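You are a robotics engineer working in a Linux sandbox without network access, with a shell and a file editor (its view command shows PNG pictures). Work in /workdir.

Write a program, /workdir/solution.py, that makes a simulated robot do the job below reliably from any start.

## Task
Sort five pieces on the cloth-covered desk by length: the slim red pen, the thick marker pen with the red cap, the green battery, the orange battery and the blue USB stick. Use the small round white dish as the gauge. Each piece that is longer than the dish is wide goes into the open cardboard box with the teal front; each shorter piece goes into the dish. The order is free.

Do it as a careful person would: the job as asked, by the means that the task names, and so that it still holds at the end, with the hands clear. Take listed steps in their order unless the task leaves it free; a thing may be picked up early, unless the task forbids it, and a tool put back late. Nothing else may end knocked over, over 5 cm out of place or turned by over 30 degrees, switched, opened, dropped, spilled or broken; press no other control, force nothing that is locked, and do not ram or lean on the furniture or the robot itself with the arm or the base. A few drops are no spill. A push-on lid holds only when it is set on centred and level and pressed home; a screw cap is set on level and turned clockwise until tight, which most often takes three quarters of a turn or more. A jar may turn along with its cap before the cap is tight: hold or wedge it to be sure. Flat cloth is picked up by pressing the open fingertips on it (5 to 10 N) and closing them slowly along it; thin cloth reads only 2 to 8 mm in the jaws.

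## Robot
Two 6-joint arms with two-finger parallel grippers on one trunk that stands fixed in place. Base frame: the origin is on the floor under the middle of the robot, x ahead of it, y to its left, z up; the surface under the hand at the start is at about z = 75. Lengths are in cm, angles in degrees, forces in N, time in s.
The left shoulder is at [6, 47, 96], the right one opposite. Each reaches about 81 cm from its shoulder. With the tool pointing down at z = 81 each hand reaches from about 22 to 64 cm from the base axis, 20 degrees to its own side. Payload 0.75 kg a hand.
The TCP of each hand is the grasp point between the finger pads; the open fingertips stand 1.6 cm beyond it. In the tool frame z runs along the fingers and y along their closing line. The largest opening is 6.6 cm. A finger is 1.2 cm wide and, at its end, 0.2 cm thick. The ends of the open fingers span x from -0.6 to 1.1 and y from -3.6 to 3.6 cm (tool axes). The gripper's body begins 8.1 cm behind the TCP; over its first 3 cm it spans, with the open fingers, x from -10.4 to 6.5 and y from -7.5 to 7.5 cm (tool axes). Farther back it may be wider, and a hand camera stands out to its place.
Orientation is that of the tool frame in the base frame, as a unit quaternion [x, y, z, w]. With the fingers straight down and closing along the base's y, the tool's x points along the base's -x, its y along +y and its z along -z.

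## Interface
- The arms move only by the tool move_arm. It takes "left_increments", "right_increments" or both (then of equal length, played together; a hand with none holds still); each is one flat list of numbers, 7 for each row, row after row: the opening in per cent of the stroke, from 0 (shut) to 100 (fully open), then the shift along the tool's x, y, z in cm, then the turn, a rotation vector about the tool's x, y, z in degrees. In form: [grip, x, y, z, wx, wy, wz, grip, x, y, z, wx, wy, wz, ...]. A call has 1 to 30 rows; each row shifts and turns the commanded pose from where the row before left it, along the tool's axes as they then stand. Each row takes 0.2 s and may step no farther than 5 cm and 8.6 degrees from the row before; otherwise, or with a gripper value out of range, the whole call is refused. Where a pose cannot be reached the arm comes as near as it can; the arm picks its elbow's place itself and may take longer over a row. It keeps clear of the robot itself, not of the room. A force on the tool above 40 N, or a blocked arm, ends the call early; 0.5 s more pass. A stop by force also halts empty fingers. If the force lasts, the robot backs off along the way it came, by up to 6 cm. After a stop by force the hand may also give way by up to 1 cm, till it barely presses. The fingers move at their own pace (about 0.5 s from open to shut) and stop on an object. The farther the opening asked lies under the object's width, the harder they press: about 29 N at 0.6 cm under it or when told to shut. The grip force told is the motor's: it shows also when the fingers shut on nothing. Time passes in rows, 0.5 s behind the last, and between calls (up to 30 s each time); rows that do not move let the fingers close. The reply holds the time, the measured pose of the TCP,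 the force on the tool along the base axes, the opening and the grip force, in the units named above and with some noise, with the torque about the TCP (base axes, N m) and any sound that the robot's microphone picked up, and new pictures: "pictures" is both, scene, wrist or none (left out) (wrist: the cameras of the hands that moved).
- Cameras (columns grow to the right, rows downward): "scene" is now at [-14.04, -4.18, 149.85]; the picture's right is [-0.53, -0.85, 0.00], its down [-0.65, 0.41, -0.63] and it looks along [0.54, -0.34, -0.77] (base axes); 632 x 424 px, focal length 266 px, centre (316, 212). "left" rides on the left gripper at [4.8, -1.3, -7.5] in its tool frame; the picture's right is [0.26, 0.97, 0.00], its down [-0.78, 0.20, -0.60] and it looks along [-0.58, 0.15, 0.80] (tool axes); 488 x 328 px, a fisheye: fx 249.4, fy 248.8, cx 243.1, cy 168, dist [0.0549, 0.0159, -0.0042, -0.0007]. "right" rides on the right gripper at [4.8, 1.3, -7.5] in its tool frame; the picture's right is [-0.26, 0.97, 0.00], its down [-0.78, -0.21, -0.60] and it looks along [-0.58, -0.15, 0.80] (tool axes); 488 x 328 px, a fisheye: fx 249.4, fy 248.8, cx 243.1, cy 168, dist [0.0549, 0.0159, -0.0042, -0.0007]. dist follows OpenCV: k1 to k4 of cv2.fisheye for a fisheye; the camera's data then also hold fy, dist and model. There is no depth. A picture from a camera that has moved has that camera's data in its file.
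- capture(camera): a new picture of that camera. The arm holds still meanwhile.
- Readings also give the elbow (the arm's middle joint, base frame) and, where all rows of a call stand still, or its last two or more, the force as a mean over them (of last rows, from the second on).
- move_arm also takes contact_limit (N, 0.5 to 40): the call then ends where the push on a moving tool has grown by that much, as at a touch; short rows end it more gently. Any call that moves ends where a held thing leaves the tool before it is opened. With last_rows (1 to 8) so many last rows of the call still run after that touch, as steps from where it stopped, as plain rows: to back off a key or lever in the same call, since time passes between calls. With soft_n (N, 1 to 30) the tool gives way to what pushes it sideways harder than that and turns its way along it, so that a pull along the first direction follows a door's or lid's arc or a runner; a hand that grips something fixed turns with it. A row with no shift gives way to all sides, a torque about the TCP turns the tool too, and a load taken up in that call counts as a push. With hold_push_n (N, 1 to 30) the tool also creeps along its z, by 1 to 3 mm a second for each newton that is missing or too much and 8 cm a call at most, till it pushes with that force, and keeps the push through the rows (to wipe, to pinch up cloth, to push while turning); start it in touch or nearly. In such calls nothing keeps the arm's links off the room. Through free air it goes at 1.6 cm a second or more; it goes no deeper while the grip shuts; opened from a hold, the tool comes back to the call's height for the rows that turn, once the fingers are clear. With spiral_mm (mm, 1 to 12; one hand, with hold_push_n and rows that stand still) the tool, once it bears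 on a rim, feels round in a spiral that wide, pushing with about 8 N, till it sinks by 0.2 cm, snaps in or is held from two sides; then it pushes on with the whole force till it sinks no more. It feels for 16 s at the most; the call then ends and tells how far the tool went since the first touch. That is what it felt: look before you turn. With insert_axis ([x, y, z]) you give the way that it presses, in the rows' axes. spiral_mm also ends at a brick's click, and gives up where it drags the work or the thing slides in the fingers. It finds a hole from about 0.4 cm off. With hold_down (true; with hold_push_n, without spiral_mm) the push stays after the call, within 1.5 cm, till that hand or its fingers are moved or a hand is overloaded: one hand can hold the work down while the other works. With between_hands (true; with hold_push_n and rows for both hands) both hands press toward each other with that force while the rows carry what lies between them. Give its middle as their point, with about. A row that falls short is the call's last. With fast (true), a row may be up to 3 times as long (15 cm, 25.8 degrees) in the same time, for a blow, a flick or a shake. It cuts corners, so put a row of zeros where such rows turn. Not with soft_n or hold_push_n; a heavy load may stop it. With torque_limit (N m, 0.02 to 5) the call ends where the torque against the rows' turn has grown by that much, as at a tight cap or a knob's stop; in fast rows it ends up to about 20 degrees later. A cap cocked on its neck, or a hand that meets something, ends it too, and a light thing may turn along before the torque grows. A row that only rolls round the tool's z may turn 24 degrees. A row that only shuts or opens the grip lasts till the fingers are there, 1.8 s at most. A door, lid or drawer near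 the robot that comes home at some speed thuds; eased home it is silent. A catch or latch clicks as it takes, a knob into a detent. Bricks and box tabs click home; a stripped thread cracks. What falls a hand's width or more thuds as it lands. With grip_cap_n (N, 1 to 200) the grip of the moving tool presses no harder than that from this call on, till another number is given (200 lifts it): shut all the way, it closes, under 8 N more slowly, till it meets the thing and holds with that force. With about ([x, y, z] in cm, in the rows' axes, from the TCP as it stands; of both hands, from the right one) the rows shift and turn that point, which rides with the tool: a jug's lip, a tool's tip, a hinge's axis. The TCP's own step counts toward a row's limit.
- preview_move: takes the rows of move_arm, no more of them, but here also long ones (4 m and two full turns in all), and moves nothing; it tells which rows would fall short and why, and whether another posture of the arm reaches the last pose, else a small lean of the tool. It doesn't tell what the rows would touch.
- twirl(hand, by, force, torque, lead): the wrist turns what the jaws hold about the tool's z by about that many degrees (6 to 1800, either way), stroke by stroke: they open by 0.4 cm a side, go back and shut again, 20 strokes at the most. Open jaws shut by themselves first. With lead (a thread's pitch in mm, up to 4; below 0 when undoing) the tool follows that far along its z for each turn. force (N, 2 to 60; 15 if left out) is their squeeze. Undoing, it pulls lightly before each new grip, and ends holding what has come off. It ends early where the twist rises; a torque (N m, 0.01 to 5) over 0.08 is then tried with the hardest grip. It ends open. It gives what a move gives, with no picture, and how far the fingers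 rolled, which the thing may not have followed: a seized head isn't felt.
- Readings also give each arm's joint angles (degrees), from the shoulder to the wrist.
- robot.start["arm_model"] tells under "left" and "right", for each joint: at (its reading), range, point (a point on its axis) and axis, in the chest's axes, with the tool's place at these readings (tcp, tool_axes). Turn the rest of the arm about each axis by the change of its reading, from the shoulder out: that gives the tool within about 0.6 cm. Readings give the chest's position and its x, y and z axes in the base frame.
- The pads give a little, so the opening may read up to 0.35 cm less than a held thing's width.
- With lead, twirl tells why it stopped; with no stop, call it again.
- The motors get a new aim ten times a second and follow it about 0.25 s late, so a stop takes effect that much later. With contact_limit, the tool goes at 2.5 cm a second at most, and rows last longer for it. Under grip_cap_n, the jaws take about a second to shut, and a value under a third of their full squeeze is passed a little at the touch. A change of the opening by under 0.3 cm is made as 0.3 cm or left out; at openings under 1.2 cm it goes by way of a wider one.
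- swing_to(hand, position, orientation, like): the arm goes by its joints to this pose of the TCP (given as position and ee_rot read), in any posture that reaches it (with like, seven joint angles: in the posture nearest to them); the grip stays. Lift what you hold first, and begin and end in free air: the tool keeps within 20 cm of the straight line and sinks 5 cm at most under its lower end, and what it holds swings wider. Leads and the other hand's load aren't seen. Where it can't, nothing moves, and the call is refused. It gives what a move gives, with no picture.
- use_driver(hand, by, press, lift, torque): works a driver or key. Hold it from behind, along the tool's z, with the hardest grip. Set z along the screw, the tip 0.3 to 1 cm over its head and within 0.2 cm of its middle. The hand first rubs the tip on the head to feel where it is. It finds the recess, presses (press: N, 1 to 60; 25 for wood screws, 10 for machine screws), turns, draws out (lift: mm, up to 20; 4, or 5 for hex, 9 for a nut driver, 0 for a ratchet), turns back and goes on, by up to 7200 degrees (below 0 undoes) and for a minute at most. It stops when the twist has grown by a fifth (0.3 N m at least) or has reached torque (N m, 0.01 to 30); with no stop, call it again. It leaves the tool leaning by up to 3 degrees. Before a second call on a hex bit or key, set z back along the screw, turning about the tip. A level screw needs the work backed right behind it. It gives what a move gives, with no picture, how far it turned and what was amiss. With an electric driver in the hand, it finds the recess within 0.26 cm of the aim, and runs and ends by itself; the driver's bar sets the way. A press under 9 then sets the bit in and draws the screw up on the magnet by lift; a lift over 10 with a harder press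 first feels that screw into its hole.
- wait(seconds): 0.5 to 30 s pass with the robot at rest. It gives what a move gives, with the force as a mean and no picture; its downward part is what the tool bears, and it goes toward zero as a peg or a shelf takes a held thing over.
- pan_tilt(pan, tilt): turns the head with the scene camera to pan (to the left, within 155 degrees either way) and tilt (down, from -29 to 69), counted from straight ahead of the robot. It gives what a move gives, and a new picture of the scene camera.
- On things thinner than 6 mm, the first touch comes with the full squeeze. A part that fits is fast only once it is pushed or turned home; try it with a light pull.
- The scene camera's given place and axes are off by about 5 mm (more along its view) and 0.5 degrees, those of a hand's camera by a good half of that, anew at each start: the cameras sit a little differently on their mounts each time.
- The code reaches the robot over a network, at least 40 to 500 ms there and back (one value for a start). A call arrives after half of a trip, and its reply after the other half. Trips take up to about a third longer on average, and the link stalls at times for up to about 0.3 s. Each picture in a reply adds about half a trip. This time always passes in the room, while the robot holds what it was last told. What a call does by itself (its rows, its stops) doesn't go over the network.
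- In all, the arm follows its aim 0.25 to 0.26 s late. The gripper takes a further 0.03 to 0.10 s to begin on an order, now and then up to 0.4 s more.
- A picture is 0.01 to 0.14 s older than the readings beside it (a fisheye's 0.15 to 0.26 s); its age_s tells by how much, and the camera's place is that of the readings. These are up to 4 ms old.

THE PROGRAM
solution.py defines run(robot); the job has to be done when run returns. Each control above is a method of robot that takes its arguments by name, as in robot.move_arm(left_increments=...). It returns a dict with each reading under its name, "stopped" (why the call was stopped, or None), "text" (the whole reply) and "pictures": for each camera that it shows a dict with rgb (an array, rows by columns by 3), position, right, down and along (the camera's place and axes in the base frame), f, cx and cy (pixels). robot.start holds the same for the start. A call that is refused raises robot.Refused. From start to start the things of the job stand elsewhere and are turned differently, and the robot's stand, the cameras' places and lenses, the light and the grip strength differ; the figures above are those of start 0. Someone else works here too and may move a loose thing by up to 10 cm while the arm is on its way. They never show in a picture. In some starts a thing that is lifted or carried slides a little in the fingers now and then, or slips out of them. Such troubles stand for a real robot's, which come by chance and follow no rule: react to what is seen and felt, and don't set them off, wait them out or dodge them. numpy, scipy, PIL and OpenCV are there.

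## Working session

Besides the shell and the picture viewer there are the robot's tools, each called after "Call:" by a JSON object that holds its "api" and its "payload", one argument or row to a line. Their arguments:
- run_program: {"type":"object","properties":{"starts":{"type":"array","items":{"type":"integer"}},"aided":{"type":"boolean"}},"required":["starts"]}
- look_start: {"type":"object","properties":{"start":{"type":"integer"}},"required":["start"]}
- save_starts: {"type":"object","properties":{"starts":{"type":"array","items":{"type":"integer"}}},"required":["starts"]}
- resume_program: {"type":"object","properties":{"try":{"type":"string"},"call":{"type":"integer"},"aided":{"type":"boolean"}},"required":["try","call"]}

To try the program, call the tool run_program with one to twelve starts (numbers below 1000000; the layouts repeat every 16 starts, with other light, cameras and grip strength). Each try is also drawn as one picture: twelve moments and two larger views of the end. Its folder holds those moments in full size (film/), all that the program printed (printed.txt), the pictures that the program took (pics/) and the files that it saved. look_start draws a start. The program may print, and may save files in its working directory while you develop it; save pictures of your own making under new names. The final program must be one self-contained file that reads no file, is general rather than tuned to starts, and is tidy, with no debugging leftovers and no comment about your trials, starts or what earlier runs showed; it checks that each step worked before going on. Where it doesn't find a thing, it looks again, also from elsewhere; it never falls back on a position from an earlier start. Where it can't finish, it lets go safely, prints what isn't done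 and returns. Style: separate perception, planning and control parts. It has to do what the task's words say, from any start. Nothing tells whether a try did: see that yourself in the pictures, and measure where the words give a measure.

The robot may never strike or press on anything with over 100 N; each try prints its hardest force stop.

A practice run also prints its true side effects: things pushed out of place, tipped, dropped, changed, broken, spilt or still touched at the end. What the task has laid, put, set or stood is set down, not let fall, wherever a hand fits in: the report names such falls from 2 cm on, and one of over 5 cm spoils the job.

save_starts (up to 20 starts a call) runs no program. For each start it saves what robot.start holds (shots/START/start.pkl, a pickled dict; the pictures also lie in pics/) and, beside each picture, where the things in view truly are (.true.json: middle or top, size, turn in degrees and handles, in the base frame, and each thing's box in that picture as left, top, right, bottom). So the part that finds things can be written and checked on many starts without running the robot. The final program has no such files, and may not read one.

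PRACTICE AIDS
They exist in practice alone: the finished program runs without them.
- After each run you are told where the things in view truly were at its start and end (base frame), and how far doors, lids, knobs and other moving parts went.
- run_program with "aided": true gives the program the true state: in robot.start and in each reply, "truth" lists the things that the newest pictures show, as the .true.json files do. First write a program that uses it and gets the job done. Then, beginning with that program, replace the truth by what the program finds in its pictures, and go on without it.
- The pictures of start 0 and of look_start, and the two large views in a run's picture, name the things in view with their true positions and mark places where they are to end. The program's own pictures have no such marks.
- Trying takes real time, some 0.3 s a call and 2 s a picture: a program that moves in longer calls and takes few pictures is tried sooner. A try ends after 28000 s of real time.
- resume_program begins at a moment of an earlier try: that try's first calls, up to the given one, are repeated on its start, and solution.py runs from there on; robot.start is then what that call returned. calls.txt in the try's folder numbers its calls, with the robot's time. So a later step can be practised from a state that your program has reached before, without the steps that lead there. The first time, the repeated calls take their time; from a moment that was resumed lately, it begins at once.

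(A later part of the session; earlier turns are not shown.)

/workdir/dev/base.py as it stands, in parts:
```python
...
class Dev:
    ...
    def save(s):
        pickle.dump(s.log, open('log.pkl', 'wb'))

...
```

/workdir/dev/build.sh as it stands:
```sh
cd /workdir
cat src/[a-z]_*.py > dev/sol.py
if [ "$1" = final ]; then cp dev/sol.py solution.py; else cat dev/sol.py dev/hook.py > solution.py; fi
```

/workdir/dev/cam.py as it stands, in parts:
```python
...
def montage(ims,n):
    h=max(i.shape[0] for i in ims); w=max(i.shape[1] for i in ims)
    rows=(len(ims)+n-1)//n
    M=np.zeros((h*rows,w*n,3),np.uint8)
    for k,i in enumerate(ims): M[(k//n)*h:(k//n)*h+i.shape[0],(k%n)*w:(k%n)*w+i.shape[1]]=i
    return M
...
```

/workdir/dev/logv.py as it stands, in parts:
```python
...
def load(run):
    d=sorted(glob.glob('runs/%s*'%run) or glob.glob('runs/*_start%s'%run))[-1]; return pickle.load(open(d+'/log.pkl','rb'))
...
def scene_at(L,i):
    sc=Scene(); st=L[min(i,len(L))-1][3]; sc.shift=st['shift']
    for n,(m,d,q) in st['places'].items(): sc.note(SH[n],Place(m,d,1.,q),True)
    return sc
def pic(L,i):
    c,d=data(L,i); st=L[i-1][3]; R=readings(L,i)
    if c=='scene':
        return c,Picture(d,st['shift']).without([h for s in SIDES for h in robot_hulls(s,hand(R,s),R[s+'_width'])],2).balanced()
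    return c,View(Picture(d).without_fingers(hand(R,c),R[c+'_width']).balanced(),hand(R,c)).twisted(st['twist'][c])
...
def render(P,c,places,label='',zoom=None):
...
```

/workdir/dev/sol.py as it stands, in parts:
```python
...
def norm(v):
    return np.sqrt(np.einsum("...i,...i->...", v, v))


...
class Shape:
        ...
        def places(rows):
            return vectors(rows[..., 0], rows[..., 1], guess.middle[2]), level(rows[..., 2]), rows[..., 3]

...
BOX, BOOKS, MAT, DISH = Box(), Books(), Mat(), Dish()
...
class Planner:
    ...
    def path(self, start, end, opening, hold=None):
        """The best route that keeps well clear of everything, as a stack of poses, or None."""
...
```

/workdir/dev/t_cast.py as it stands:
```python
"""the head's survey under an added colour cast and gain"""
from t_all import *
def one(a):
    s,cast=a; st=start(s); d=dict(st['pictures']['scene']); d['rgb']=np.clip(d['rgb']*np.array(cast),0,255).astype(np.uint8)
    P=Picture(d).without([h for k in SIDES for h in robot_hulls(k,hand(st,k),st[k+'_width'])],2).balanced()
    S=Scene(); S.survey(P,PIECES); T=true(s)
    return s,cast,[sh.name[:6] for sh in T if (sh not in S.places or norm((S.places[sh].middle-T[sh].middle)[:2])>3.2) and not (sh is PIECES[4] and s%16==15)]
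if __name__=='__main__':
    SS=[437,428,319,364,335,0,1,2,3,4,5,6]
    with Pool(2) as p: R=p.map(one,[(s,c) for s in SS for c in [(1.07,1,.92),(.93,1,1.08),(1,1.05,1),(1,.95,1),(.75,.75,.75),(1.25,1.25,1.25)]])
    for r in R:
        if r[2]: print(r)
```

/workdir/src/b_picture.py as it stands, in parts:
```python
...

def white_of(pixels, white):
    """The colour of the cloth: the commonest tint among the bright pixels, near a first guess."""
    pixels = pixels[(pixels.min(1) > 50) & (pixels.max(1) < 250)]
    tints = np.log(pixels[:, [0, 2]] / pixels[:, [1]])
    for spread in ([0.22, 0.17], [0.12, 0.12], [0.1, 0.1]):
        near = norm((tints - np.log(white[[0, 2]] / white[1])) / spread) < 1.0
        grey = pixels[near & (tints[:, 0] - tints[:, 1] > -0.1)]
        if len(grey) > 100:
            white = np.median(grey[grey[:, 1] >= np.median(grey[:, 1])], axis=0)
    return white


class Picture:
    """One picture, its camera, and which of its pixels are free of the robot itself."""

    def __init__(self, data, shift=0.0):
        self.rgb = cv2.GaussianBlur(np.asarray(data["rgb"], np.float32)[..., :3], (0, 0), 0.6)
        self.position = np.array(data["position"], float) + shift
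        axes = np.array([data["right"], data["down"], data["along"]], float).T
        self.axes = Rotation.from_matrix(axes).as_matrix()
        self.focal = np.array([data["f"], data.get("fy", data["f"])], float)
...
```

```bash
cd /workdir && sed -n '/^def white_of/,/^    return white/p' src/b_picture.py && cat > /tmp/e.py <<'EOF'
import sys; sys.path.insert(0,'dev'); from ed import sub
s=open('src/b_picture.py').read()
a=s.index('def white_of'); b=s.index('class Picture')
s=s[:a]+'''def white_of(pixels, white):
    """The colour of the cloth: the commonest tint among the bright pixels, near a first guess."""
    pixels = pixels[(pixels.min(1) > 50) & (pixels.max(1) < 250) & (pixels[:, 2] < 1.1 * pixels[:, 0])]
    if len(pixels) < 200:
        return white
    tints = np.log(pixels[:, [0, 2]] / pixels[:, [1]])
    for spread in ([0.22, 0.17], [0.12, 0.12], [0.1, 0.1]):
        distances = norm((tints - np.log(white[[0, 2]] / white[1])) / spread)
        grey = pixels[distances <= max(np.quantile(distances, 0.3), 1.0)]
        white = np.median(grey[grey[:, 1] >= np.median(grey[:, 1])], axis=0)
    return white


'''+s[b:]
open('src/b_picture.py','w').write(s)
EOF
python3 /tmp/e.py; sh dev/build.sh; awk 'length>120' dev/sol.py
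python3 dev/t_all.py;  python3 dev/t_reg.py new; python3 dev/t_reg2.py | grep "hand\|rim"; python3 dev/t_cast.py;  python3 dev/t_tint.py | tail -30 | tr '\n' ';'
```

```text
def white_of(pixels, white):
    """The colour of the cloth: the commonest tint among the bright pixels, near a first guess."""
    pixels = pixels[(pixels.min(1) > 50) & (pixels.max(1) < 250)]
    tints = np.log(pixels[:, [0, 2]] / pixels[:, [1]])
    for spread in ([0.22, 0.17], [0.12, 0.12], [0.1, 0.1]):
        near = norm((tints - np.log(white[[0, 2]] / white[1])) / spread) < 1.0
        grey = pixels[near & (tints[:, 0] - tints[:, 1] > -0.1)]
        if len(grey) > 100:
            white = np.median(grey[grey[:, 1] >= np.median(grey[:, 1])], axis=0)
    return white
51 3 sat0.51  | slim r off 0.8 4.3 -180 q0.84/0.80 s1.00
335 15 sat0.54  | books off -1.7 0.2 -2 q0.44/0.43 s1.00
box              n173 e [-0.28  0.07] sd [0.22 0.23] dy sd 1.3 q[0.43 0.73 0.85 0.94] len[0. 0. 0. 0. 0.]
books            n173 e [ 0.09 -0.01] sd [0.49 0.16] dy sd 0.8 q[0.37 0.39 0.49 0.71] len[0. 0. 0. 0. 0.]
mat              n173 e [-0.13 -0.08] sd [0.2  0.08] dy sd 0.5 q[0.65 0.68 0.77 0.91] len[0. 0. 0. 0. 0.]
dish             n173 e [0.07 0.06] sd [0.29 0.2 ] dy sd 0.0 q[0.58 0.61 0.65 0.71] len[ 9.82 10.32 10.85 11.42 11.59]
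blue USB stick   n173 e [0.04 0.01] sd [0.1  0.11] dy sd 1.9 q[0.74 0.82 0.88 0.95] len[5.19 5.31 5.56 5.88 6.03]
green battery    n173 e [0.05 0.05] sd [0.12 0.12] dy sd 2.6 q[0.9  0.91 0.93 0.96] len[4.63 4.73 5.05 5.35 5.5 ]
orange battery   n173 e [ 0.1  -0.01] sd [0.15 0.09] dy sd 3.3 q[0.83 0.84 0.87 0.92] len[4.15 4.36 4.8  5.25 5.66]
slim red pen     n173 e [0.05 0.02] sd [0.24 0.36] dy sd 1.2 q[0.64 0.71 0.8  0.86] len[12.23 12.7  13.95 15.   15.8 ]
thick marker pen n160 e [-0.12  0.01] sd [0.19 0.21] dy sd 0.8 q[0.76 0.77 0.81 0.86] len[13.   13.05 13.28 13.59 13.84]
teal sat [0.33 0.4  0.44 0.48 0.55 0.65] hue [190.87 191.6  195.95 198.67 198.95]
('hand', 'blue USB stick') 183 dq -0.002 lost 3 ['130:105', '140:93', '139:93'] won 0 [] moved 3 ['138:87', '141:141', '153:142']
('hand', 'dish') 127 dq -0.002 lost 0 [] won 0 [] moved 0 []
('hand', 'green battery') 279 dq -0.001 lost 1 ['142:221'] won 2 ['143:134', '191:133'] moved 0 []
('hand', 'orange battery') 259 dq 0.000 lost 0 [] won 0 [] moved 0 []
('hand', 'slim red pen') 192 dq 0.003 lost 0 [] won 1 ['133:47'] moved 1 ['131:88']
('hand', 'thick marker pen') 169 dq 0.028 lost 0 [] won 1 ['145:10'] moved 0 []
('rim', 'rim') 127 dq -0.004 lost 0 [] won 0 [] moved 0 []multiprocessing.pool.RemoteTraceback: 
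"""
Traceback (most recent call last):
  File "/workdir/dev/t_tint.py", line 13, in one
    _,P=pic(L,i); W.append([np.log(w[0]/w[2]) for w in (P.white,P.balanced().white)]+[P.white[1],(P.white==USUAL_WHITE).all()])
                                                                                                           ^^^^^^^^^^^
NameError: name 'USUAL_WHITE' is not defined
"""

The above exception was the direct cause of the following exception:

Traceback (most recent call last):
  File "/workdir/dev/t_tint.py", line 21, in <module>
    with Pool(2) as p: R=p.map(one,sorted(glob.glob('runs/01[1237]_*')))
                         ~~~~~^^^^^^^^^^^^^^^^^^^^^^^^^^^^^^^^^^^^^^^^^^
NameError: name 'USUAL_WHITE' is not defined
```

```bash
cd /workdir && sed -i 's/(P.white==USUAL_WHITE).all()/0/' dev/t_tint.py && python3 dev/t_tint.py | tail -30 | tr '\n' ';'
```

```text
129 3.08/3.10 6.35/6.17;130 3.26/3.15 6.61/6.13;133 3.31/3.31 4.47/4.32 4.23/4.10 4.58/4.27;134 2.23/2.24 5.90/5.92;137 1.71/1.56 6.87/6.78;140 3.06/2.85 5.38/4.93;128 2.63/2.46 6.66/6.37;131 3.59/3.41 7.49/7.23;132 2.77/2.60 6.21/5.90;135 1.91/1.66 3.65/3.15;136 2.11/1.98 4.08/3.95;138 2.23/2.13 5.31/5.21;139 2.51/2.26 6.76/6.39;141 1.97/1.94 5.54/5.43;142 1.56/1.53 7.25/7.20;143 4.24/3.57 4.03/3.56 6.76/5.12;144 3.03/2.60 8.02/7.03;145 2.77/2.75 6.26/5.90;146 1.95/1.78 3.70/3.50;147 2.42/2.23 5.04/4.74;150 2.55/2.41 6.57/6.34;153 2.55/2.28 5.11/4.68;160 2.41/2.29 6.82/6.58;161 2.55/2.61 4.85/4.30;191 2.89/2.77 6.21/6.26;207 3.18/3.02 6.50/6.56;223 3.25/3.01 8.33/7.49;[] ;255 2.21/2.15 6.28/6.10;271 1.92/1.75 5.53/5.26;
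```

Call:
{"api": "run_program", "payload": {
  "starts": [239,319,437,428,364,335]
}}

```text
start 239: the program ran to its end; ended at 292 s after 216 calls; force stops 0; side effects: none; picture: runs/025_start239/film.png
truly, at the start (base frame, cm): pen middle [26.6, 7.5, 75.8], turned -73.0 degrees; software box middle [35.7, -16.1, 86.8], turned -90.0 degrees; marker pen middle [20.5, -12.0, 75.9], turned -90.0 degrees; rechargeable battery middle [40.0, 14.0, 76.0], turned -90.0 degrees; trinket dish middle [50.0, 5.0, 76.2], turned -90.0 degrees; rechargeable battery middle [35.5, 0.1, 76.0], turned -96.0 degrees; usb stick middle [32.0, 12.5, 75.8], turned 0.0 degrees; software box lid middle [41.5, -16.2, 94.2], turned to 170.0 degrees (shut 0.0, open 170.0); handbook cover middle [36.1, -17.0, 79.9], turned to -0.0 degrees (shut 0.0, open 175.0); handbook middle [36.0, -17.0, 78.7], turned -91.0 degrees; course book cover middle [36.0, -17.1, 77.5], turned to -0.0 degrees (shut 0.0, open 175.0); course book middle [36.0, -17.1, 76.2], turned -91.0 degrees; mouse mat middle [31.3, 8.2, 75.1], turned -90.0 degrees; keypad enter key middle [34.5, 29.7, 75.9], slid to -0.0 (shut 0.0, open 0.2); keypad plus key middle [37.3, 29.8, 76.2], slid to -0.0 (shut 0.0, open 0.2); keypad minus key middle [39.2, 29.9, 76.4], slid to -0.0 (shut 0.0, open 0.2)
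truly, at the end (base frame, cm): pen middle [36.4, -16.1, 82.2], turned 73.0 degrees; software box middle [35.7, -16.2, 86.8], turned -90.0 degrees; marker pen middle [35.0, -16.2, 82.9], turned 82.0 degrees; rechargeable battery middle [48.5, 4.2, 76.5], turned -59.0 degrees; trinket dish middle [50.0, 5.2, 76.2], turned -92.0 degrees; rechargeable battery middle [51.4, 5.8, 76.5], turned -59.0 degrees; usb stick middle [50.2, 4.6, 76.3], turned -149.0 degrees; software box lid middle [41.5, -16.2, 94.2], turned to 170.0 degrees (shut 0.0, open 170.0); headphone plug middle [47.0, -49.5, 79.3], turned -90.0 degrees; menu key middle [32.5, 48.1, 75.9], slid to -0.0 (shut 0.0, open 0.2); second shift key middle [34.6, 45.6, 76.0], slid to -0.0 (shut 0.0, open 0.2); second ctrl key middle [32.7, 45.0, 75.9], slid to -0.0 (shut 0.0, open 0.2); second alt key middle [32.4, 50.7, 75.9], slid to -0.0 (shut 0.0, open 0.2); enter key middle [36.5, 45.2, 76.2], slid to -0.0 (shut 0.0, open 0.2); backspace key middle [40.2, 45.2, 76.5], slid to -0.0 (shut 0.0, open 0.2); computer keyboard middle [36.9, 49.4, 75.8], turned -87.0 degrees
truly, parts that move: software box lid turns from 0 (shut) to 170 (open) degrees: 170 at the start, 170 to 170 on the way, 170 at the end; handbook cover turns from 0 (shut) to 175 (open) degrees: -0 at the start, -0 to -0 on the way, -0 at the end; course book cover turns from 0 (shut) to 175 (open) degrees: -0 at the start, -0 to -0 on the way, -0 at the end; keypad enter key slides from 0 (shut) to 2 (open) mm: -0 at the start, -0 to -0 on the way, -0 at the end; keypad plus key slides from 0 (shut) to 2 (open) mm: -0 at the start, -0 to -0 on the way, -0 at the end; keypad minus key slides from 0 (shut) to 2 (open) mm: -0 at the start, -0 to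 -0 on the way, -0 at the end; slash key slides from 0 (shut) to 2 (open) mm: -0 at the start, -0 to -0 on the way, -0 at the end; menu key slides from 0 (shut) to 2 (open) mm: -0 at the start, -0 to -0 on the way, -0 at the end
The blue USB stick is in the dish: it is 5.5 cm long, the dish 10.8 cm wide.
The green battery is in the dish: it is 4.8 cm long, the dish 10.8 cm wide.
The orange battery is in the dish: it is 4.9 cm long, the dish 10.8 cm wide.
The slim red pen is in the box: it is 14.0 cm long, the dish 10.8 cm wide.
The thick marker pen is in the box: it is 13.9 cm long, the dish 10.8 cm wide.

start 319: the program ran to its end; ended at 335 s after 222 calls; force stops 0; side effects: none; picture: runs/025_start319/film.png
truly, at the start (base frame, cm): pen middle [26.6, 7.5, 75.8], turned -73.0 degrees; software box middle [35.7, -16.1, 86.8], turned -90.0 degrees; marker pen middle [20.5, -12.0, 75.9], turned -90.0 degrees; rechargeable battery middle [40.0, 14.0, 76.0], turned -90.0 degrees; trinket dish middle [50.0, 5.0, 76.2], turned -90.0 degrees; rechargeable battery middle [35.5, 0.1, 76.0], turned -96.0 degrees; usb stick middle [32.0, 12.5, 75.8], turned 0.0 degrees; software box lid middle [41.5, -16.2, 94.2], turned to 170.0 degrees (shut 0.0, open 170.0); handbook cover middle [36.1, -17.0, 79.9], turned to -0.0 degrees (shut 0.0, open 175.0); handbook middle [36.0, -17.0, 78.7], turned -91.0 degrees; mouse mat middle [31.3, 8.2, 75.1], turned -90.0 degrees; course book middle [36.0, -17.1, 76.2], turned -91.0 degrees; keypad enter key middle [34.5, 29.7, 75.9], slid to -0.0 (shut 0.0, open 0.2); keypad plus key middle [37.3, 29.8, 76.2], slid to -0.0 (shut 0.0, open 0.2); keypad dot key middle [33.4, 31.5, 75.9], slid to -0.0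 (shut 0.0, open 0.2); keypad minus key middle [39.2, 29.9, 76.4], slid to -0.0 (shut 0.0, open 0.2)
truly, at the end (base frame, cm): pen middle [36.6, -16.1, 82.4], turned 75.0 degrees; software box middle [35.7, -16.1, 86.8], turned -90.0 degrees; marker pen middle [35.2, -16.1, 82.8], turned 100.0 degrees; trinket dish middle [50.0, 5.0, 76.2], turned -90.0 degrees; rechargeable battery middle [47.8, 3.4, 77.1], turned -58.0 degrees; usb stick middle [50.6, 4.7, 76.3], turned -148.0 degrees; software box lid middle [41.5, -16.2, 94.2], turned to 170.0 degrees (shut 0.0, open 170.0); headphone plug middle [47.0, -49.5, 79.3], turned -90.0 degrees; menu key middle [32.5, 48.1, 75.9], slid to -0.0 (shut 0.0, open 0.2); second shift key middle [34.6, 45.6, 76.0], slid to -0.0 (shut 0.0, open 0.2); second ctrl key middle [32.7, 45.0, 75.9], slid to -0.0 (shut 0.0, open 0.2); enter key middle [36.5, 45.2, 76.2], slid to -0.0 (shut 0.0, open 0.2); backspace key middle [40.2, 45.2, 76.5], slid to -0.0 (shut 0.0, open 0.2); computer keyboard middle [36.9, 49.4, 75.8], turned -87.0 degrees; space bar middle [32.0, 58.0, 75.9], slid to -0.0 (shut 0.0, open 0.2); mic fader middle [46.7, -62.8, 80.2], slid to 0.0 (shut 0.0, open 6.0)
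truly, parts that move: software box lid turns from 0 (shut) to 170 (open) degrees: 170 at the start, 170 to 170 on the way, 170 at the end; handbook cover turns from 0 (shut) to 175 (open) degrees: -0 at the start, -0 to -0 on the way, -0 at the end; keypad enter key slides from 0 (shut) to 2 (open) mm: -0 at the start, -0 to -0 on the way, -0 at the end; keypad plus key slides from 0 (shut) to 2 (open) mm: -0 at the start, -0 to -0 on the way, -0 at the end; keypad dot key slides from 0 (shut) to 2 (open) mm: -0 at the start, -0 to -0 on the way, -0 at the end; keypad minus key slides from 0 (shut) to 2 (open) mm: -0 at the start, -0 to -0 on the way, -0 at the end; menu key slides from 0 (shut) to 2 (open) mm: -0 at the start, -0 to -0 on the way, -0 at the end; slash key slides from 0 (shut) to 2 (open) mm: -0 at the start, -0 to -0 on the way, -0 at the end
The blue USB stick is in the dish: it is 5.4 cm long, the dish 11.0 cm wide.
The green battery is in the dish: it is 5.0 cm long, the dish 11.0 cm wide.
The orange battery is in the dish: it is 5.0 cm long, the dish 11.0 cm wide.
The slim red pen is in the box: it is 14.1 cm long, the dish 11.0 cm wide.
The thick marker pen is in the box: it is 13.0 cm long, the dish 11.0 cm wide.

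start 437: the program ran to its end; ended at 312 s after 217 calls; force stops 0; side effects: none; picture: runs/025_start437/film.png
truly, at the start (base frame, cm): pen middle [34.0, 12.2, 75.8], turned 75.0 degrees; software box middle [45.7, -11.1, 86.8], turned -90.0 degrees; marker pen middle [31.4, -4.4, 75.9], turned 95.0 degrees; rechargeable battery middle [50.0, 19.0, 76.0], turned -90.0 degrees; trinket dish middle [60.0, 10.0, 76.2], turned -90.0 degrees; rechargeable battery middle [47.4, 8.2, 76.0], turned -60.0 degrees; usb stick middle [42.0, 17.5, 75.8], turned 0.0 degrees; software box lid middle [51.5, -11.2, 94.2], turned to 170.0 degrees (shut 0.0, open 170.0); handbook cover middle [46.1, -12.0, 79.9], turned to -0.0 degrees (shut 0.0, open 175.0); handbook middle [46.0, -12.0, 78.7], turned -91.0 degrees; mouse mat middle [41.3, 13.2, 75.1], turned -90.0 degrees; course book middle [46.0, -12.1, 76.2], turned -91.0 degrees; keypad enter key middle [44.5, 34.7, 75.9], slid to -0.0 (shut 0.0, open 0.2); keypad dot key middle [43.4, 36.5, 75.9], slid to -0.0 (shut 0.0, open 0.2); keypad plus key middle [47.3, 34.8, 76.2], slid to -0.0 (shut 0.0, open 0.2); keypad three key middle [45.3, 36.6, 76.0], slid to -0.0 (shut 0.0, open 0.2)
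truly, at the end (base frame, cm): pen middle [44.5, -11.2, 82.8], turned -99.0 degrees; software box middle [45.7, -11.1, 86.8], turned -90.0 degrees; marker pen middle [46.1, -11.1, 82.9], turned -99.0 degrees; rechargeable battery middle [58.9, 9.0, 76.5], turned -43.0 degrees; trinket dish middle [60.0, 10.0, 76.2], turned -90.0 degrees; rechargeable battery middle [60.8, 11.9, 76.7], turned -27.0 degrees; usb stick middle [60.5, 9.7, 76.3], turned 47.0 degrees; second ctrl key middle [42.7, 50.0, 75.9], slid to -0.0 (shut 0.0, open 0.2); menu key middle [42.5, 53.1, 75.9], slid to -0.0 (shut 0.0, open 0.2); second shift key middle [44.6, 50.6, 76.0], slid to -0.0 (shut 0.0, open 0.2); second alt key middle [42.4, 55.7, 75.9], slid to -0.0 (shut 0.0, open 0.2); keypad zero key middle [43.3, 39.3, 75.9], slid to -0.0 (shut 0.0, open 0.2); enter key middle [46.5, 50.2, 76.2], slid to -0.0 (shut 0.0, open 0.2); manual middle [31.7, -65.0, 75.8], turned -90.0 degrees; keypad enter key middle [44.5, 34.7, 75.9], slid to -0.0 (shut 0.0, open 0.2)
truly, parts that move: software box lid turns from 0 (shut) to 170 (open) degrees: 170 at the start, 170 to 170 on the way, 170 at the end; handbook cover turns from 0 (shut) to 175 (open) degrees: -0 at the start, -0 to -0 on the way, -0 at the end; keypad enter key slides from 0 (shut) to 2 (open) mm: -0 at the start, -0 to -0 on the way, -0 at the end; keypad dot key slides from 0 (shut) to 2 (open) mm: -0 at the start, -0 to -0 on the way, -0 at the end; keypad plus key slides from 0 (shut) to 2 (open) mm: -0 at the start, -0 to -0 on the way, -0 at the end; keypad three key slides from 0 (shut) to 2 (open) mm: -0 at the start, -0 to -0 on the way, -0 at the end; left key slides from 0 (shut) to 2 (open) mm: -0 at the start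, -0 to -0 on the way, -0 at the end; second ctrl key slides from 0 (shut) to 2 (open) mm: -0 at the start, -0 to -0 on the way, -0 at the end
The blue USB stick is in the dish: it is 5.3 cm long, the dish 11.3 cm wide.
The green battery is in the dish: it is 5.1 cm long, the dish 11.3 cm wide.
The orange battery is in the dish: it is 5.0 cm long, the dish 11.3 cm wide.
The slim red pen is in the box: it is 14.3 cm long, the dish 11.3 cm wide.
The thick marker pen is in the box: it is 13.6 cm long, the dish 11.3 cm wide.

start 428: the program ran to its end; ended at 324 s after 225 calls; force stops 0; side effects: none; picture: runs/025_start428/film.png
truly, at the start (base frame, cm): pen middle [30.5, 0.2, 75.8], turned 14.0 degrees; software box middle [40.7, -21.1, 86.8], turned -90.0 degrees; marker pen middle [26.2, -18.1, 75.9], turned 71.0 degrees; rechargeable battery middle [45.0, 9.0, 76.0], turned -90.0 degrees; trinket dish middle [55.0, 0.0, 76.2], turned -90.0 degrees; rechargeable battery middle [42.2, -2.1, 76.0], turned -163.0 degrees; usb stick middle [37.0, 7.5, 75.8], turned 0.0 degrees; software box lid middle [46.5, -21.2, 94.2], turned to 170.0 degrees (shut 0.0, open 170.0); mouse mat middle [36.3, 3.2, 75.1], turned -90.0 degrees; handbook cover middle [41.1, -22.0, 79.9], turned to -0.0 degrees (shut 0.0, open 175.0); handbook middle [41.0, -22.0, 78.7], turned -91.0 degrees; keypad enter key middle [39.5, 24.7, 75.9], slid to -0.0 (shut 0.0, open 0.2); keypad dot key middle [38.4, 26.5, 75.9], slid to -0.0 (shut 0.0, open 0.2); keypad plus key middle [42.3, 24.8, 76.2], slid to -0.0 (shut 0.0, open 0.2); keypad three key middle [40.3, 26.6, 76.0], slid to -0.0 (shut 0.0, open 0.2); course book middle [41.0, -22.1, 76.2], turned -91.0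 degrees
truly, at the end (base frame, cm): pen middle [41.6, -21.1, 82.6], turned -102.0 degrees; software box middle [40.7, -21.1, 86.8], turned -90.0 degrees; marker pen middle [40.9, -21.1, 84.0], turned -93.0 degrees; rechargeable battery middle [53.5, -1.0, 76.5], turned -57.0 degrees; trinket dish middle [55.0, 0.0, 76.2], turned -90.0 degrees; rechargeable battery middle [53.9, 1.0, 77.5], turned -48.0 degrees; usb stick middle [55.3, 0.0, 76.3], turned 37.0 degrees; software box lid middle [46.5, -21.2, 94.2], turned to 170.0 degrees (shut 0.0, open 170.0); menu key middle [37.6, 43.1, 75.9], slid to -0.0 (shut 0.0, open 0.2); space bar middle [37.0, 52.9, 75.9], slid to -0.0 (shut 0.0, open 0.2); second ctrl key middle [37.7, 40.0, 75.9], slid to -0.0 (shut 0.0, open 0.2); second shift key middle [39.6, 40.6, 76.0], slid to -0.0 (shut 0.0, open 0.2); headphone plug middle [52.0, -54.5, 79.3], turned -90.0 degrees; enter key middle [41.5, 40.2, 76.2], slid to -0.0 (shut 0.0, open 0.2); computer keyboard middle [41.9, 44.3, 75.8], turned -87.0 degrees; shift key middle [38.3, 63.6, 76.0], slid to -0.0 (shut 0.0, open 0.2)
truly, parts that move: software box lid turns from 0 (shut) to 170 (open) degrees: 170 at the start, 170 to 170 on the way, 170 at the end; handbook cover turns from 0 (shut) to 175 (open) degrees: -0 at the start, -0 to -0 on the way, -0 at the end; keypad enter key slides from 0 (shut) to 2 (open) mm: -0 at the start, -0 to -0 on the way, -0 at the end; keypad dot key slides from 0 (shut) to 2 (open) mm: -0 at the start, -0 to -0 on the way, -0 at the end; keypad plus key slides from 0 (shut) to 2 (open) mm: -0 at the start, -0 to -0 on the way, -0 at the end; keypad three key slides from 0 (shut) to 2 (open) mm: -0 at the start, -0 to -0 on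 the way, -0 at the end; second alt key slides from 0 (shut) to 2 (open) mm: -0 at the start, -0 to -0 on the way, -0 at the end; comma key slides from 0 (shut) to 2 (open) mm: -0 at the start, -0 to -0 on the way, -0 at the end
orange battery: it isn't where it was.
The blue USB stick is in the dish: it is 5.2 cm long, the dish 10.8 cm wide.
The green battery is in the dish: it is 4.9 cm long, the dish 10.8 cm wide.
The orange battery is in the dish: it is 4.9 cm long, the dish 10.8 cm wide.
The slim red pen is in the box: it is 14.1 cm long, the dish 10.8 cm wide.
The thick marker pen is in the box: it is 13.4 cm long, the dish 10.8 cm wide.

start 364: the program ran to its end; ended at 323 s after 212 calls; force stops 0; side effects: none; picture: runs/025_start364/film.png
truly, at the start (base frame, cm): pen middle [30.5, 0.2, 75.8], turned 14.0 degrees; software box middle [40.7, -21.1, 86.8], turned -90.0 degrees; marker pen middle [26.2, -18.1, 75.9], turned 71.0 degrees; rechargeable battery middle [45.0, 9.0, 76.0], turned -90.0 degrees; trinket dish middle [55.0, 0.0, 76.2], turned -90.0 degrees; rechargeable battery middle [42.2, -2.1, 76.0], turned -163.0 degrees; usb stick middle [37.0, 7.5, 75.8], turned 0.0 degrees; software box lid middle [46.5, -21.2, 94.2], turned to 170.0 degrees (shut 0.0, open 170.0); handbook cover middle [41.1, -22.0, 79.9], turned to -0.0 degrees (shut 0.0, open 175.0); handbook middle [41.0, -22.0, 78.7], turned -91.0 degrees; mouse mat middle [36.3, 3.2, 75.1], turned -90.0 degrees; course book middle [41.0, -22.1, 76.2], turned -91.0 degrees; keypad enter key middle [39.5, 24.7, 75.9], slid to -0.0 (shut 0.0, open 0.2); keypad dot key middle [38.4, 26.5, 75.9], slid to -0.0 (shut 0.0, open 0.2); keypad plus key middle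 [42.3, 24.8, 76.2], slid to -0.0 (shut 0.0, open 0.2); keypad three key middle [40.3, 26.6, 76.0], slid to -0.0 (shut 0.0, open 0.2)
truly, at the end (base frame, cm): software box middle [40.7, -21.1, 86.8], turned -90.0 degrees; marker pen middle [41.6, -21.2, 83.0], turned -83.0 degrees; rechargeable battery middle [55.4, 1.1, 76.5], turned -3.0 degrees; trinket dish middle [55.0, 0.0, 76.2], turned -90.0 degrees; rechargeable battery middle [55.4, -2.5, 77.0], turned -169.0 degrees; usb stick middle [54.9, -0.9, 76.3], turned -79.0 degrees; software box lid middle [46.5, -21.2, 94.2], turned to 170.0 degrees (shut 0.0, open 170.0); menu key middle [37.5, 43.1, 75.9], slid to -0.0 (shut 0.0, open 0.2); space bar middle [37.0, 53.0, 75.9], slid to -0.0 (shut 0.0, open 0.2); second ctrl key middle [37.7, 40.0, 75.9], slid to -0.0 (shut 0.0, open 0.2); second shift key middle [39.6, 40.6, 76.0], slid to -0.0 (shut 0.0, open 0.2); headphone plug middle [52.0, -54.5, 79.3], turned -90.0 degrees; enter key middle [41.5, 40.2, 76.2], slid to -0.0 (shut 0.0, open 0.2); computer keyboard middle [41.9, 44.4, 75.8], turned -87.0 degrees
truly, parts that move: software box lid turns from 0 (shut) to 170 (open) degrees: 170 at the start, 170 to 170 on the way, 170 at the end; handbook cover turns from 0 (shut) to 175 (open) degrees: -0 at the start, -0 to -0 on the way, -0 at the end; keypad enter key slides from 0 (shut) to 2 (open) mm: -0 at the start, -0 to -0 on the way, -0 at the end; keypad dot key slides from 0 (shut) to 2 (open) mm: -0 at the start, -0 to -0 on the way, -0 at the end; keypad plus key slides from 0 (shut) to 2 (open) mm: -0 at the start, -0 to -0 on the way, -0 at the end; keypad three key slides from 0 (shut) to 2 (open) mm: -0 at the start, -0 to -0 on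 the way, -0 at the end; second alt key slides from 0 (shut) to 2 (open) mm: -0 at the start, -0 to -0 on the way, -0 at the end; comma key slides from 0 (shut) to 2 (open) mm: -0 at the start, -0 to -0 on the way, -0 at the end
The blue USB stick is in the dish: it is 5.5 cm long, the dish 11.0 cm wide.
The green battery is in the dish: it is 5.0 cm long, the dish 11.0 cm wide.
The orange battery is in the dish: it is 4.9 cm long, the dish 11.0 cm wide.
The slim red pen is in the box: it is 14.3 cm long, the dish 11.0 cm wide.
The thick marker pen is in the box: it is 13.3 cm long, the dish 11.0 cm wide.

start 335: the program ran to its end; ended at 306 s after 227 calls; force stops 0; side effects: none; picture: runs/025_start335/film.png
truly, at the start (base frame, cm): pen middle [26.6, 7.5, 75.8], turned -73.0 degrees; software box middle [35.7, -16.1, 86.8], turned -90.0 degrees; marker pen middle [20.5, -12.0, 75.9], turned -90.0 degrees; rechargeable battery middle [40.0, 14.0, 76.0], turned -90.0 degrees; trinket dish middle [50.0, 5.0, 76.2], turned -90.0 degrees; rechargeable battery middle [35.5, 0.1, 76.0], turned -96.0 degrees; usb stick middle [32.0, 12.5, 75.8], turned 0.0 degrees; software box lid middle [41.5, -16.2, 94.2], turned to 170.0 degrees (shut 0.0, open 170.0); handbook cover middle [36.1, -17.0, 79.9], turned to -0.0 degrees (shut 0.0, open 175.0); handbook middle [36.0, -17.0, 78.7], turned -91.0 degrees; course book cover middle [36.0, -17.1, 77.5], turned to -0.0 degrees (shut 0.0, open 175.0); mouse mat middle [31.3, 8.2, 75.1], turned -90.0 degrees; course book middle [36.0, -17.1, 76.2], turned -91.0 degrees; keypad enter key middle [34.5, 29.7, 75.9], slid to -0.0 (shut 0.0, open 0.2); keypad plus key middle [37.3, 29.8, 76.2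], slid to -0.0 (shut 0.0, open 0.2); keypad dot key middle [33.4, 31.5, 75.9], slid to -0.0 (shut 0.0, open 0.2)
truly, at the end (base frame, cm): pen middle [36.8, -16.1, 82.8], turned 81.0 degrees; software box middle [35.7, -16.1, 86.8], turned -90.0 degrees; marker pen middle [34.9, -16.2, 82.9], turned 82.0 degrees; rechargeable battery middle [48.5, 4.2, 76.5], turned -62.0 degrees; trinket dish middle [50.1, 5.0, 76.2], turned -90.0 degrees; rechargeable battery middle [51.7, 5.7, 76.5], turned -67.0 degrees; usb stick middle [50.3, 4.5, 76.3], turned -156.0 degrees; software box lid middle [41.5, -16.2, 94.2], turned to 170.0 degrees (shut 0.0, open 170.0); headphone plug middle [47.0, -49.5, 79.3], turned -90.0 degrees; menu key middle [32.5, 48.1, 75.9], slid to -0.0 (shut 0.0, open 0.2); slash key middle [34.4, 48.6, 76.0], slid to -0.0 (shut 0.0, open 0.2); second shift key middle [34.6, 45.6, 76.0], slid to -0.0 (shut 0.0, open 0.2); second ctrl key middle [32.7, 45.0, 75.9], slid to -0.0 (shut 0.0, open 0.2); quote key middle [36.3, 47.8, 76.2], slid to -0.0 (shut 0.0, open 0.2); dot key middle [34.3, 50.5, 76.0], slid to -0.0 (shut 0.0, open 0.2); second alt key middle [32.4, 50.7, 75.9], slid to -0.0 (shut 0.0, open 0.2)
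truly, parts that move: software box lid turns from 0 (shut) to 170 (open) degrees: 170 at the start, 170 to 170 on the way, 170 at the end; handbook cover turns from 0 (shut) to 175 (open) degrees: -0 at the start, -0 to -0 on the way, -0 at the end; course book cover turns from 0 (shut) to 175 (open) degrees: -0 at the start, -0 to -0 on the way, -0 at the end; keypad enter key slides from 0 (shut) to 2 (open) mm: -0 at the start, -0 to -0 on the way, -0 at the end; keypad plus key slides from 0 (shut) to 2 (open) mm: -0 at the start, -0 to -0 on the way, -0 at the end; keypad dot key slides from 0 (shut) to 2 (open) mm: -0 at the start, -0 to -0 on the way, -0 at the end; slash key slides from 0 (shut) to 2 (open) mm: -0 at the start, -0 to -0 on the way, -0 at the end; menu key slides from 0 (shut) to 2 (open) mm: -0 at the start, -0 to -0 on the way, -0 at the end
The blue USB stick is in the dish: it is 5.4 cm long, the dish 11.0 cm wide.
The green battery is in the dish: it is 4.8 cm long, the dish 11.0 cm wide.
The orange battery is in the dish: it is 4.7 cm long, the dish 11.0 cm wide.
The slim red pen is in the box: it is 14.0 cm long, the dish 11.0 cm wide.
The thick marker pen is in the box: it is 13.9 cm long, the dish 11.0 cm wide.
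```

```bash
cd /workdir && cat dev/m.py; for s in 319 364 428; do ls runs/025_start$s/pics | grep png | grep -v scene | tail -2 | tr '\n' ' '; done; grep -h cpu runs/025_*/trace.txt; grep -n -A12 "approach .* orange" runs/025_start428/trace.txt | cut -c1-220 | head -40
```

```text
import sys,cv2,numpy as np
ims=[]
for a in sys.argv[1:]:
    r,s,n=a.split(':')
    import glob
    f=glob.glob('runs/%s_start%s/pics/%s_*.png'%(r,s,n))[0]
    im=cv2.imread(f); im=cv2.resize(im,(488,328))
    im=(255*(im/255.)**.7).astype(np.uint8); cv2.putText(im,a,(4,16),0,.6,(0,255,255),2); ims.append(im)
while len(ims)%3: ims.append(ims[0]*0)
cv2.imwrite('v/m.png',np.vstack([np.hstack(ims[i:i+3]) for i in range(0,len(ims),3)]))
247_left.png 252_right.png 229_right.png 241_right.png 243_right.png 255_right.png cpu 26.734293108 calls 216 shift [-0.27 -0.28  0.  ]
cpu 27.714486568999998 calls 222 shift [-0.88  0.64  0.  ]
cpu 27.028007147 calls 227 shift [-0.3  -0.15  0.  ]
cpu 27.210953846 calls 212 shift [-0.01  0.37  0.  ]
cpu 29.888351317999998 calls 225 shift [0.38 0.97 0.  ]
cpu 27.016612349 calls 217 shift [-1.16  0.94  0.  ]
33:>> 85 approach left orange battery
34-   87 add  {'orange battery': 'P([43.01 -2.18 76.  ] d[0.96 0.28 0.  ] q0.99)', 'dish': 'P([56.16 -0.08 77.4 ] d[ 0.98 -0.18  0.  ] q0.64)', 'slim red pen': 'None', 'thick marker pen': 'None'} -> [-0.56  1.24  0.02]
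35->> 91 recover orange battery
36->> 91 sort orange battery
37-   92 path -> path27/116
38-   94 path -> path22/115
39:>> 95 approach left orange battery
40-   97 add  {'orange battery': 'P([43.24  7.74 76.  ] d[-0.05 -1.    0.  ] q0.92)', 'dish': 'P([54.46  0.74 77.4 ] d[ 0.97 -0.26  0.  ] q0.75)', 'slim red pen': 'None', 'thick marker pen': 'None'} -> [-1.01  0.14 -0.28
41-   100 add  {'orange battery': 'P([43.29  7.71 76.  ] d[0.06 1.   0.  ] q0.91)', 'dish': 'P([54.65  0.58 77.4 ] d[1.   0.07 0.  ] q0.81)', 'slim red pen': 'None', 'thick marker pen': 'None'} -> [-0.58  0.04 -0.74]
42-   104 add  {'orange battery': 'P([43.18  7.84 76.  ] d[0.07 1.   0.  ] q0.91)', 'dish': 'None', 'slim red pen': 'None', 'thick marker pen': 'None'} -> [-0.52  0.57 -0.96]
43-   104 approach -> (P([43.13  7.84 76.  ] d[0.07 1.   0.  ] q0.91),M([43.14  7.9  77.22] o4.4 c0.4 n[-94.26  14.76]))
44->> 104 pick left orange battery
45-   115 touch_down -> -0.32
46-   118 fit_in_hand -> P([0.19 0.07 1.23] d[ 0.96 -0.04 -0.26] q0.76)
47->> 118 put_in_dish left orange battery
48-   118 path -> path13/88
49-   121 fit_in_hand -> P([-0.12  0.15  1.67] d[ 0.97 -0.03 -0.23] q0.97)
50->> 121 let_go left orange battery
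51-   130 let_go left orange battery M([53.65  1.28 79.16] o2.4 c3.1 n[-48.48  23.59  -2.57  -0.68   0.68   1.57]) 8.00 -> None
```

```bash
cd /workdir && python3 dev/m.py 025:319:252 025:364:229 025:364:241
```

```text
(no output)
```

View /workdir/v/m.png

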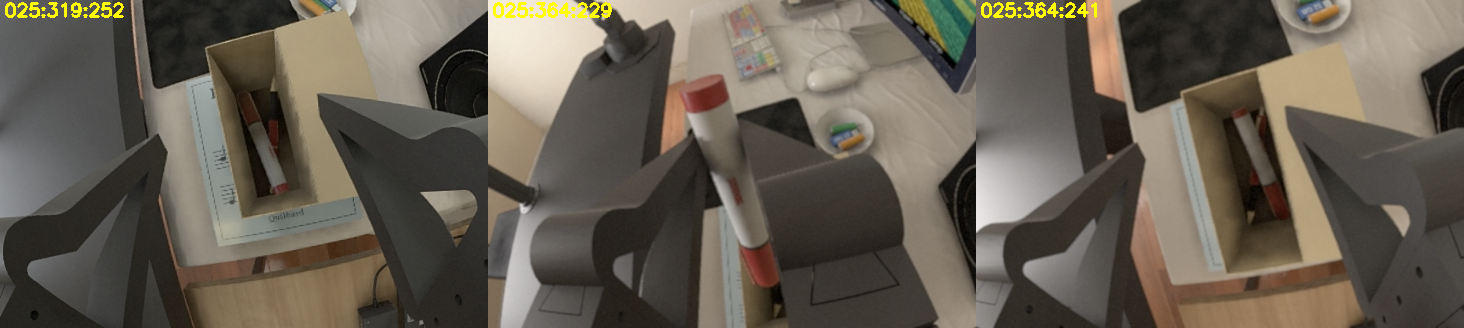

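View /workdir/runs/025_start319/film.png

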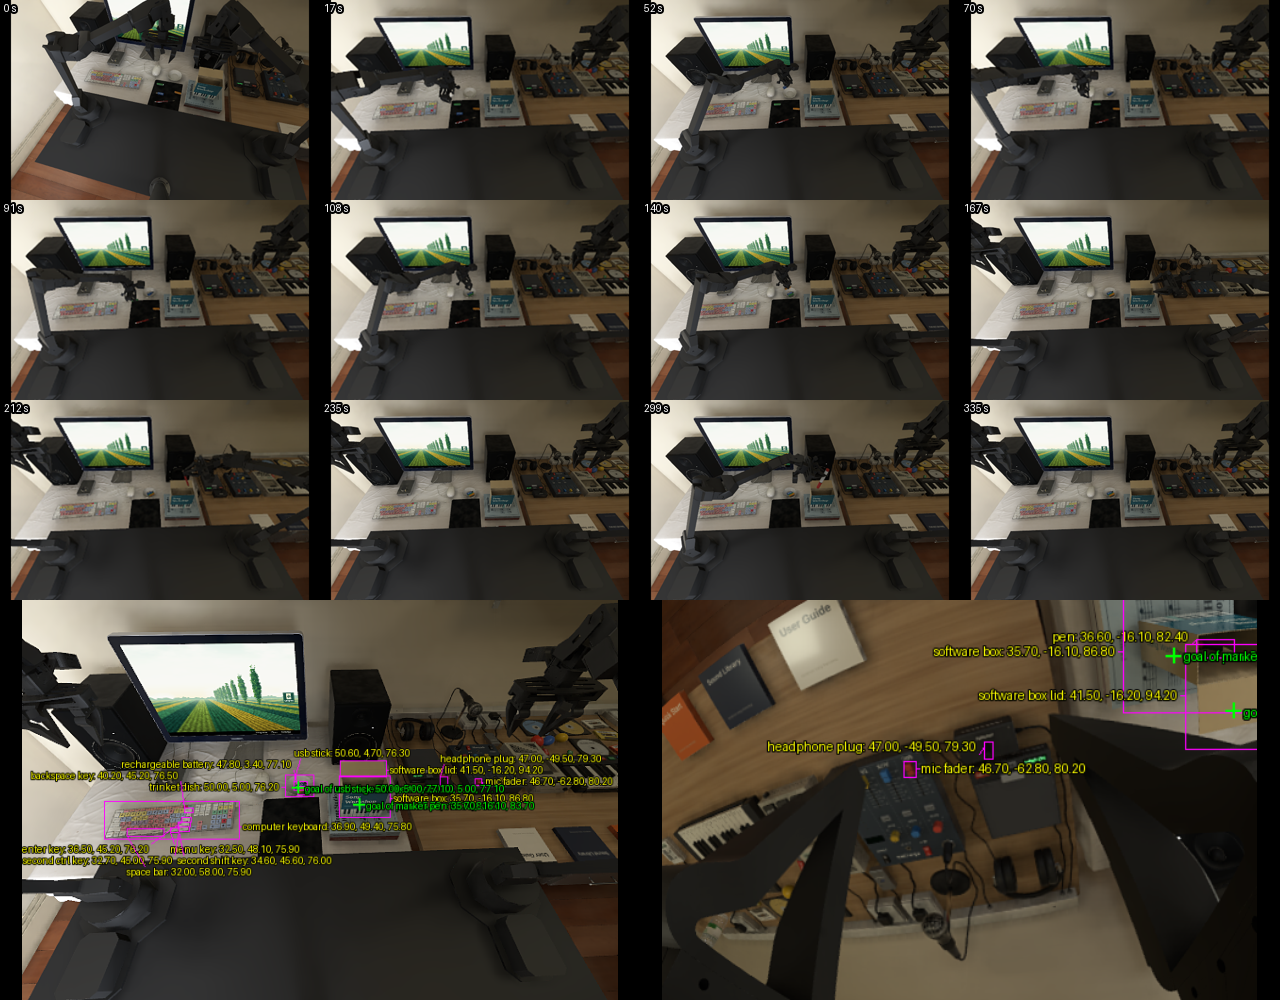

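```bash
cd /workdir && ls runs/025_start319/pics | grep png | tr '\n' ' '; python3 - <<'EOF'
import sys; sys.path.insert(0,'dev')
from logv import *
L=load('025_start319'); T=open('runs/025_start319/trace.txt').read()
import re
i=int(re.findall(r'\n\s+(\d+) let_go left orange',T)[-1])
I=[j for j in range(i,len(L)+1) if 'left' in (L[j-1][2].get('pictures') or {})]
H=[j for j in range(i,len(L)+1) if 'scene' in (L[j-1][2].get('pictures') or {})]
ims=[]
for j in (I[0],I[-1],H[-1]):
    c,P=pic(L,j); ims.append(render(P,c,{MAT:scene_at(L,j).places[MAT]},'%d'%j))
save('v/m.png',montage(ims,3))
EOF
```

```text
000_left.png 000_right.png 000_scene.png 004_scene.png 005_scene.png 010_left.png 014_left.png 018_left.png 034_left.png 038_scene.png 039_left.png 051_left.png 052_scene.png 054_left.png 058_left.png 063_left.png 080_left.png 083_scene.png 084_left.png 097_left.png 098_scene.png 100_left.png 104_left.png 108_left.png 126_left.png 128_scene.png 129_left.png 140_left.png 141_scene.png 146_right.png 147_scene.png 152_right.png 155_right.png 159_right.png 174_right.png 178_scene.png 179_right.png 192_right.png 193_scene.png 195_scene.png 196_scene.png 198_left.png 202_left.png 203_scene.png 207_left.png 210_left.png 215_left.png 230_left.png 233_scene.png 234_left.png 247_left.png 252_right.png 254_scene.png 
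```

View /workdir/v/m.png

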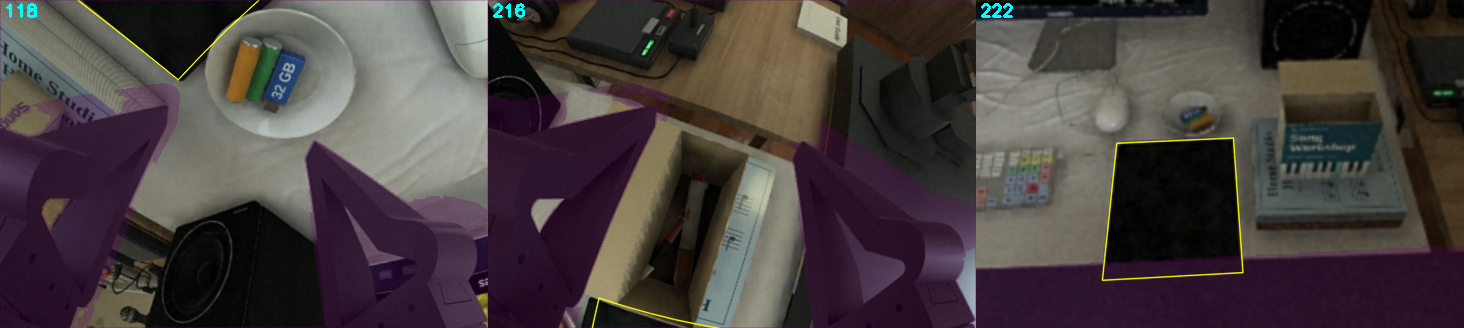

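```bash
cd /workdir && sh dev/build.sh final && awk 'length>120' solution.py; grep -n -i "trial\|debug\|start 0\|pickle\|open(\|truth\|TODO" solution.py; python3 -m pyflakes solution.py 2>&1 | head; python3 -c "import solution; print('ok')"; cp solution.py dev/final_026.py; cp -r src dev/src_026; wc -l solution.py; ls runs | sed 's/.*start//' | sort -n | tail -3; ls shots | sort -n | tail -2
```

```text
python3.13: No module named pyflakes
ok
1794 solution.py
364
428
437
437
438
```

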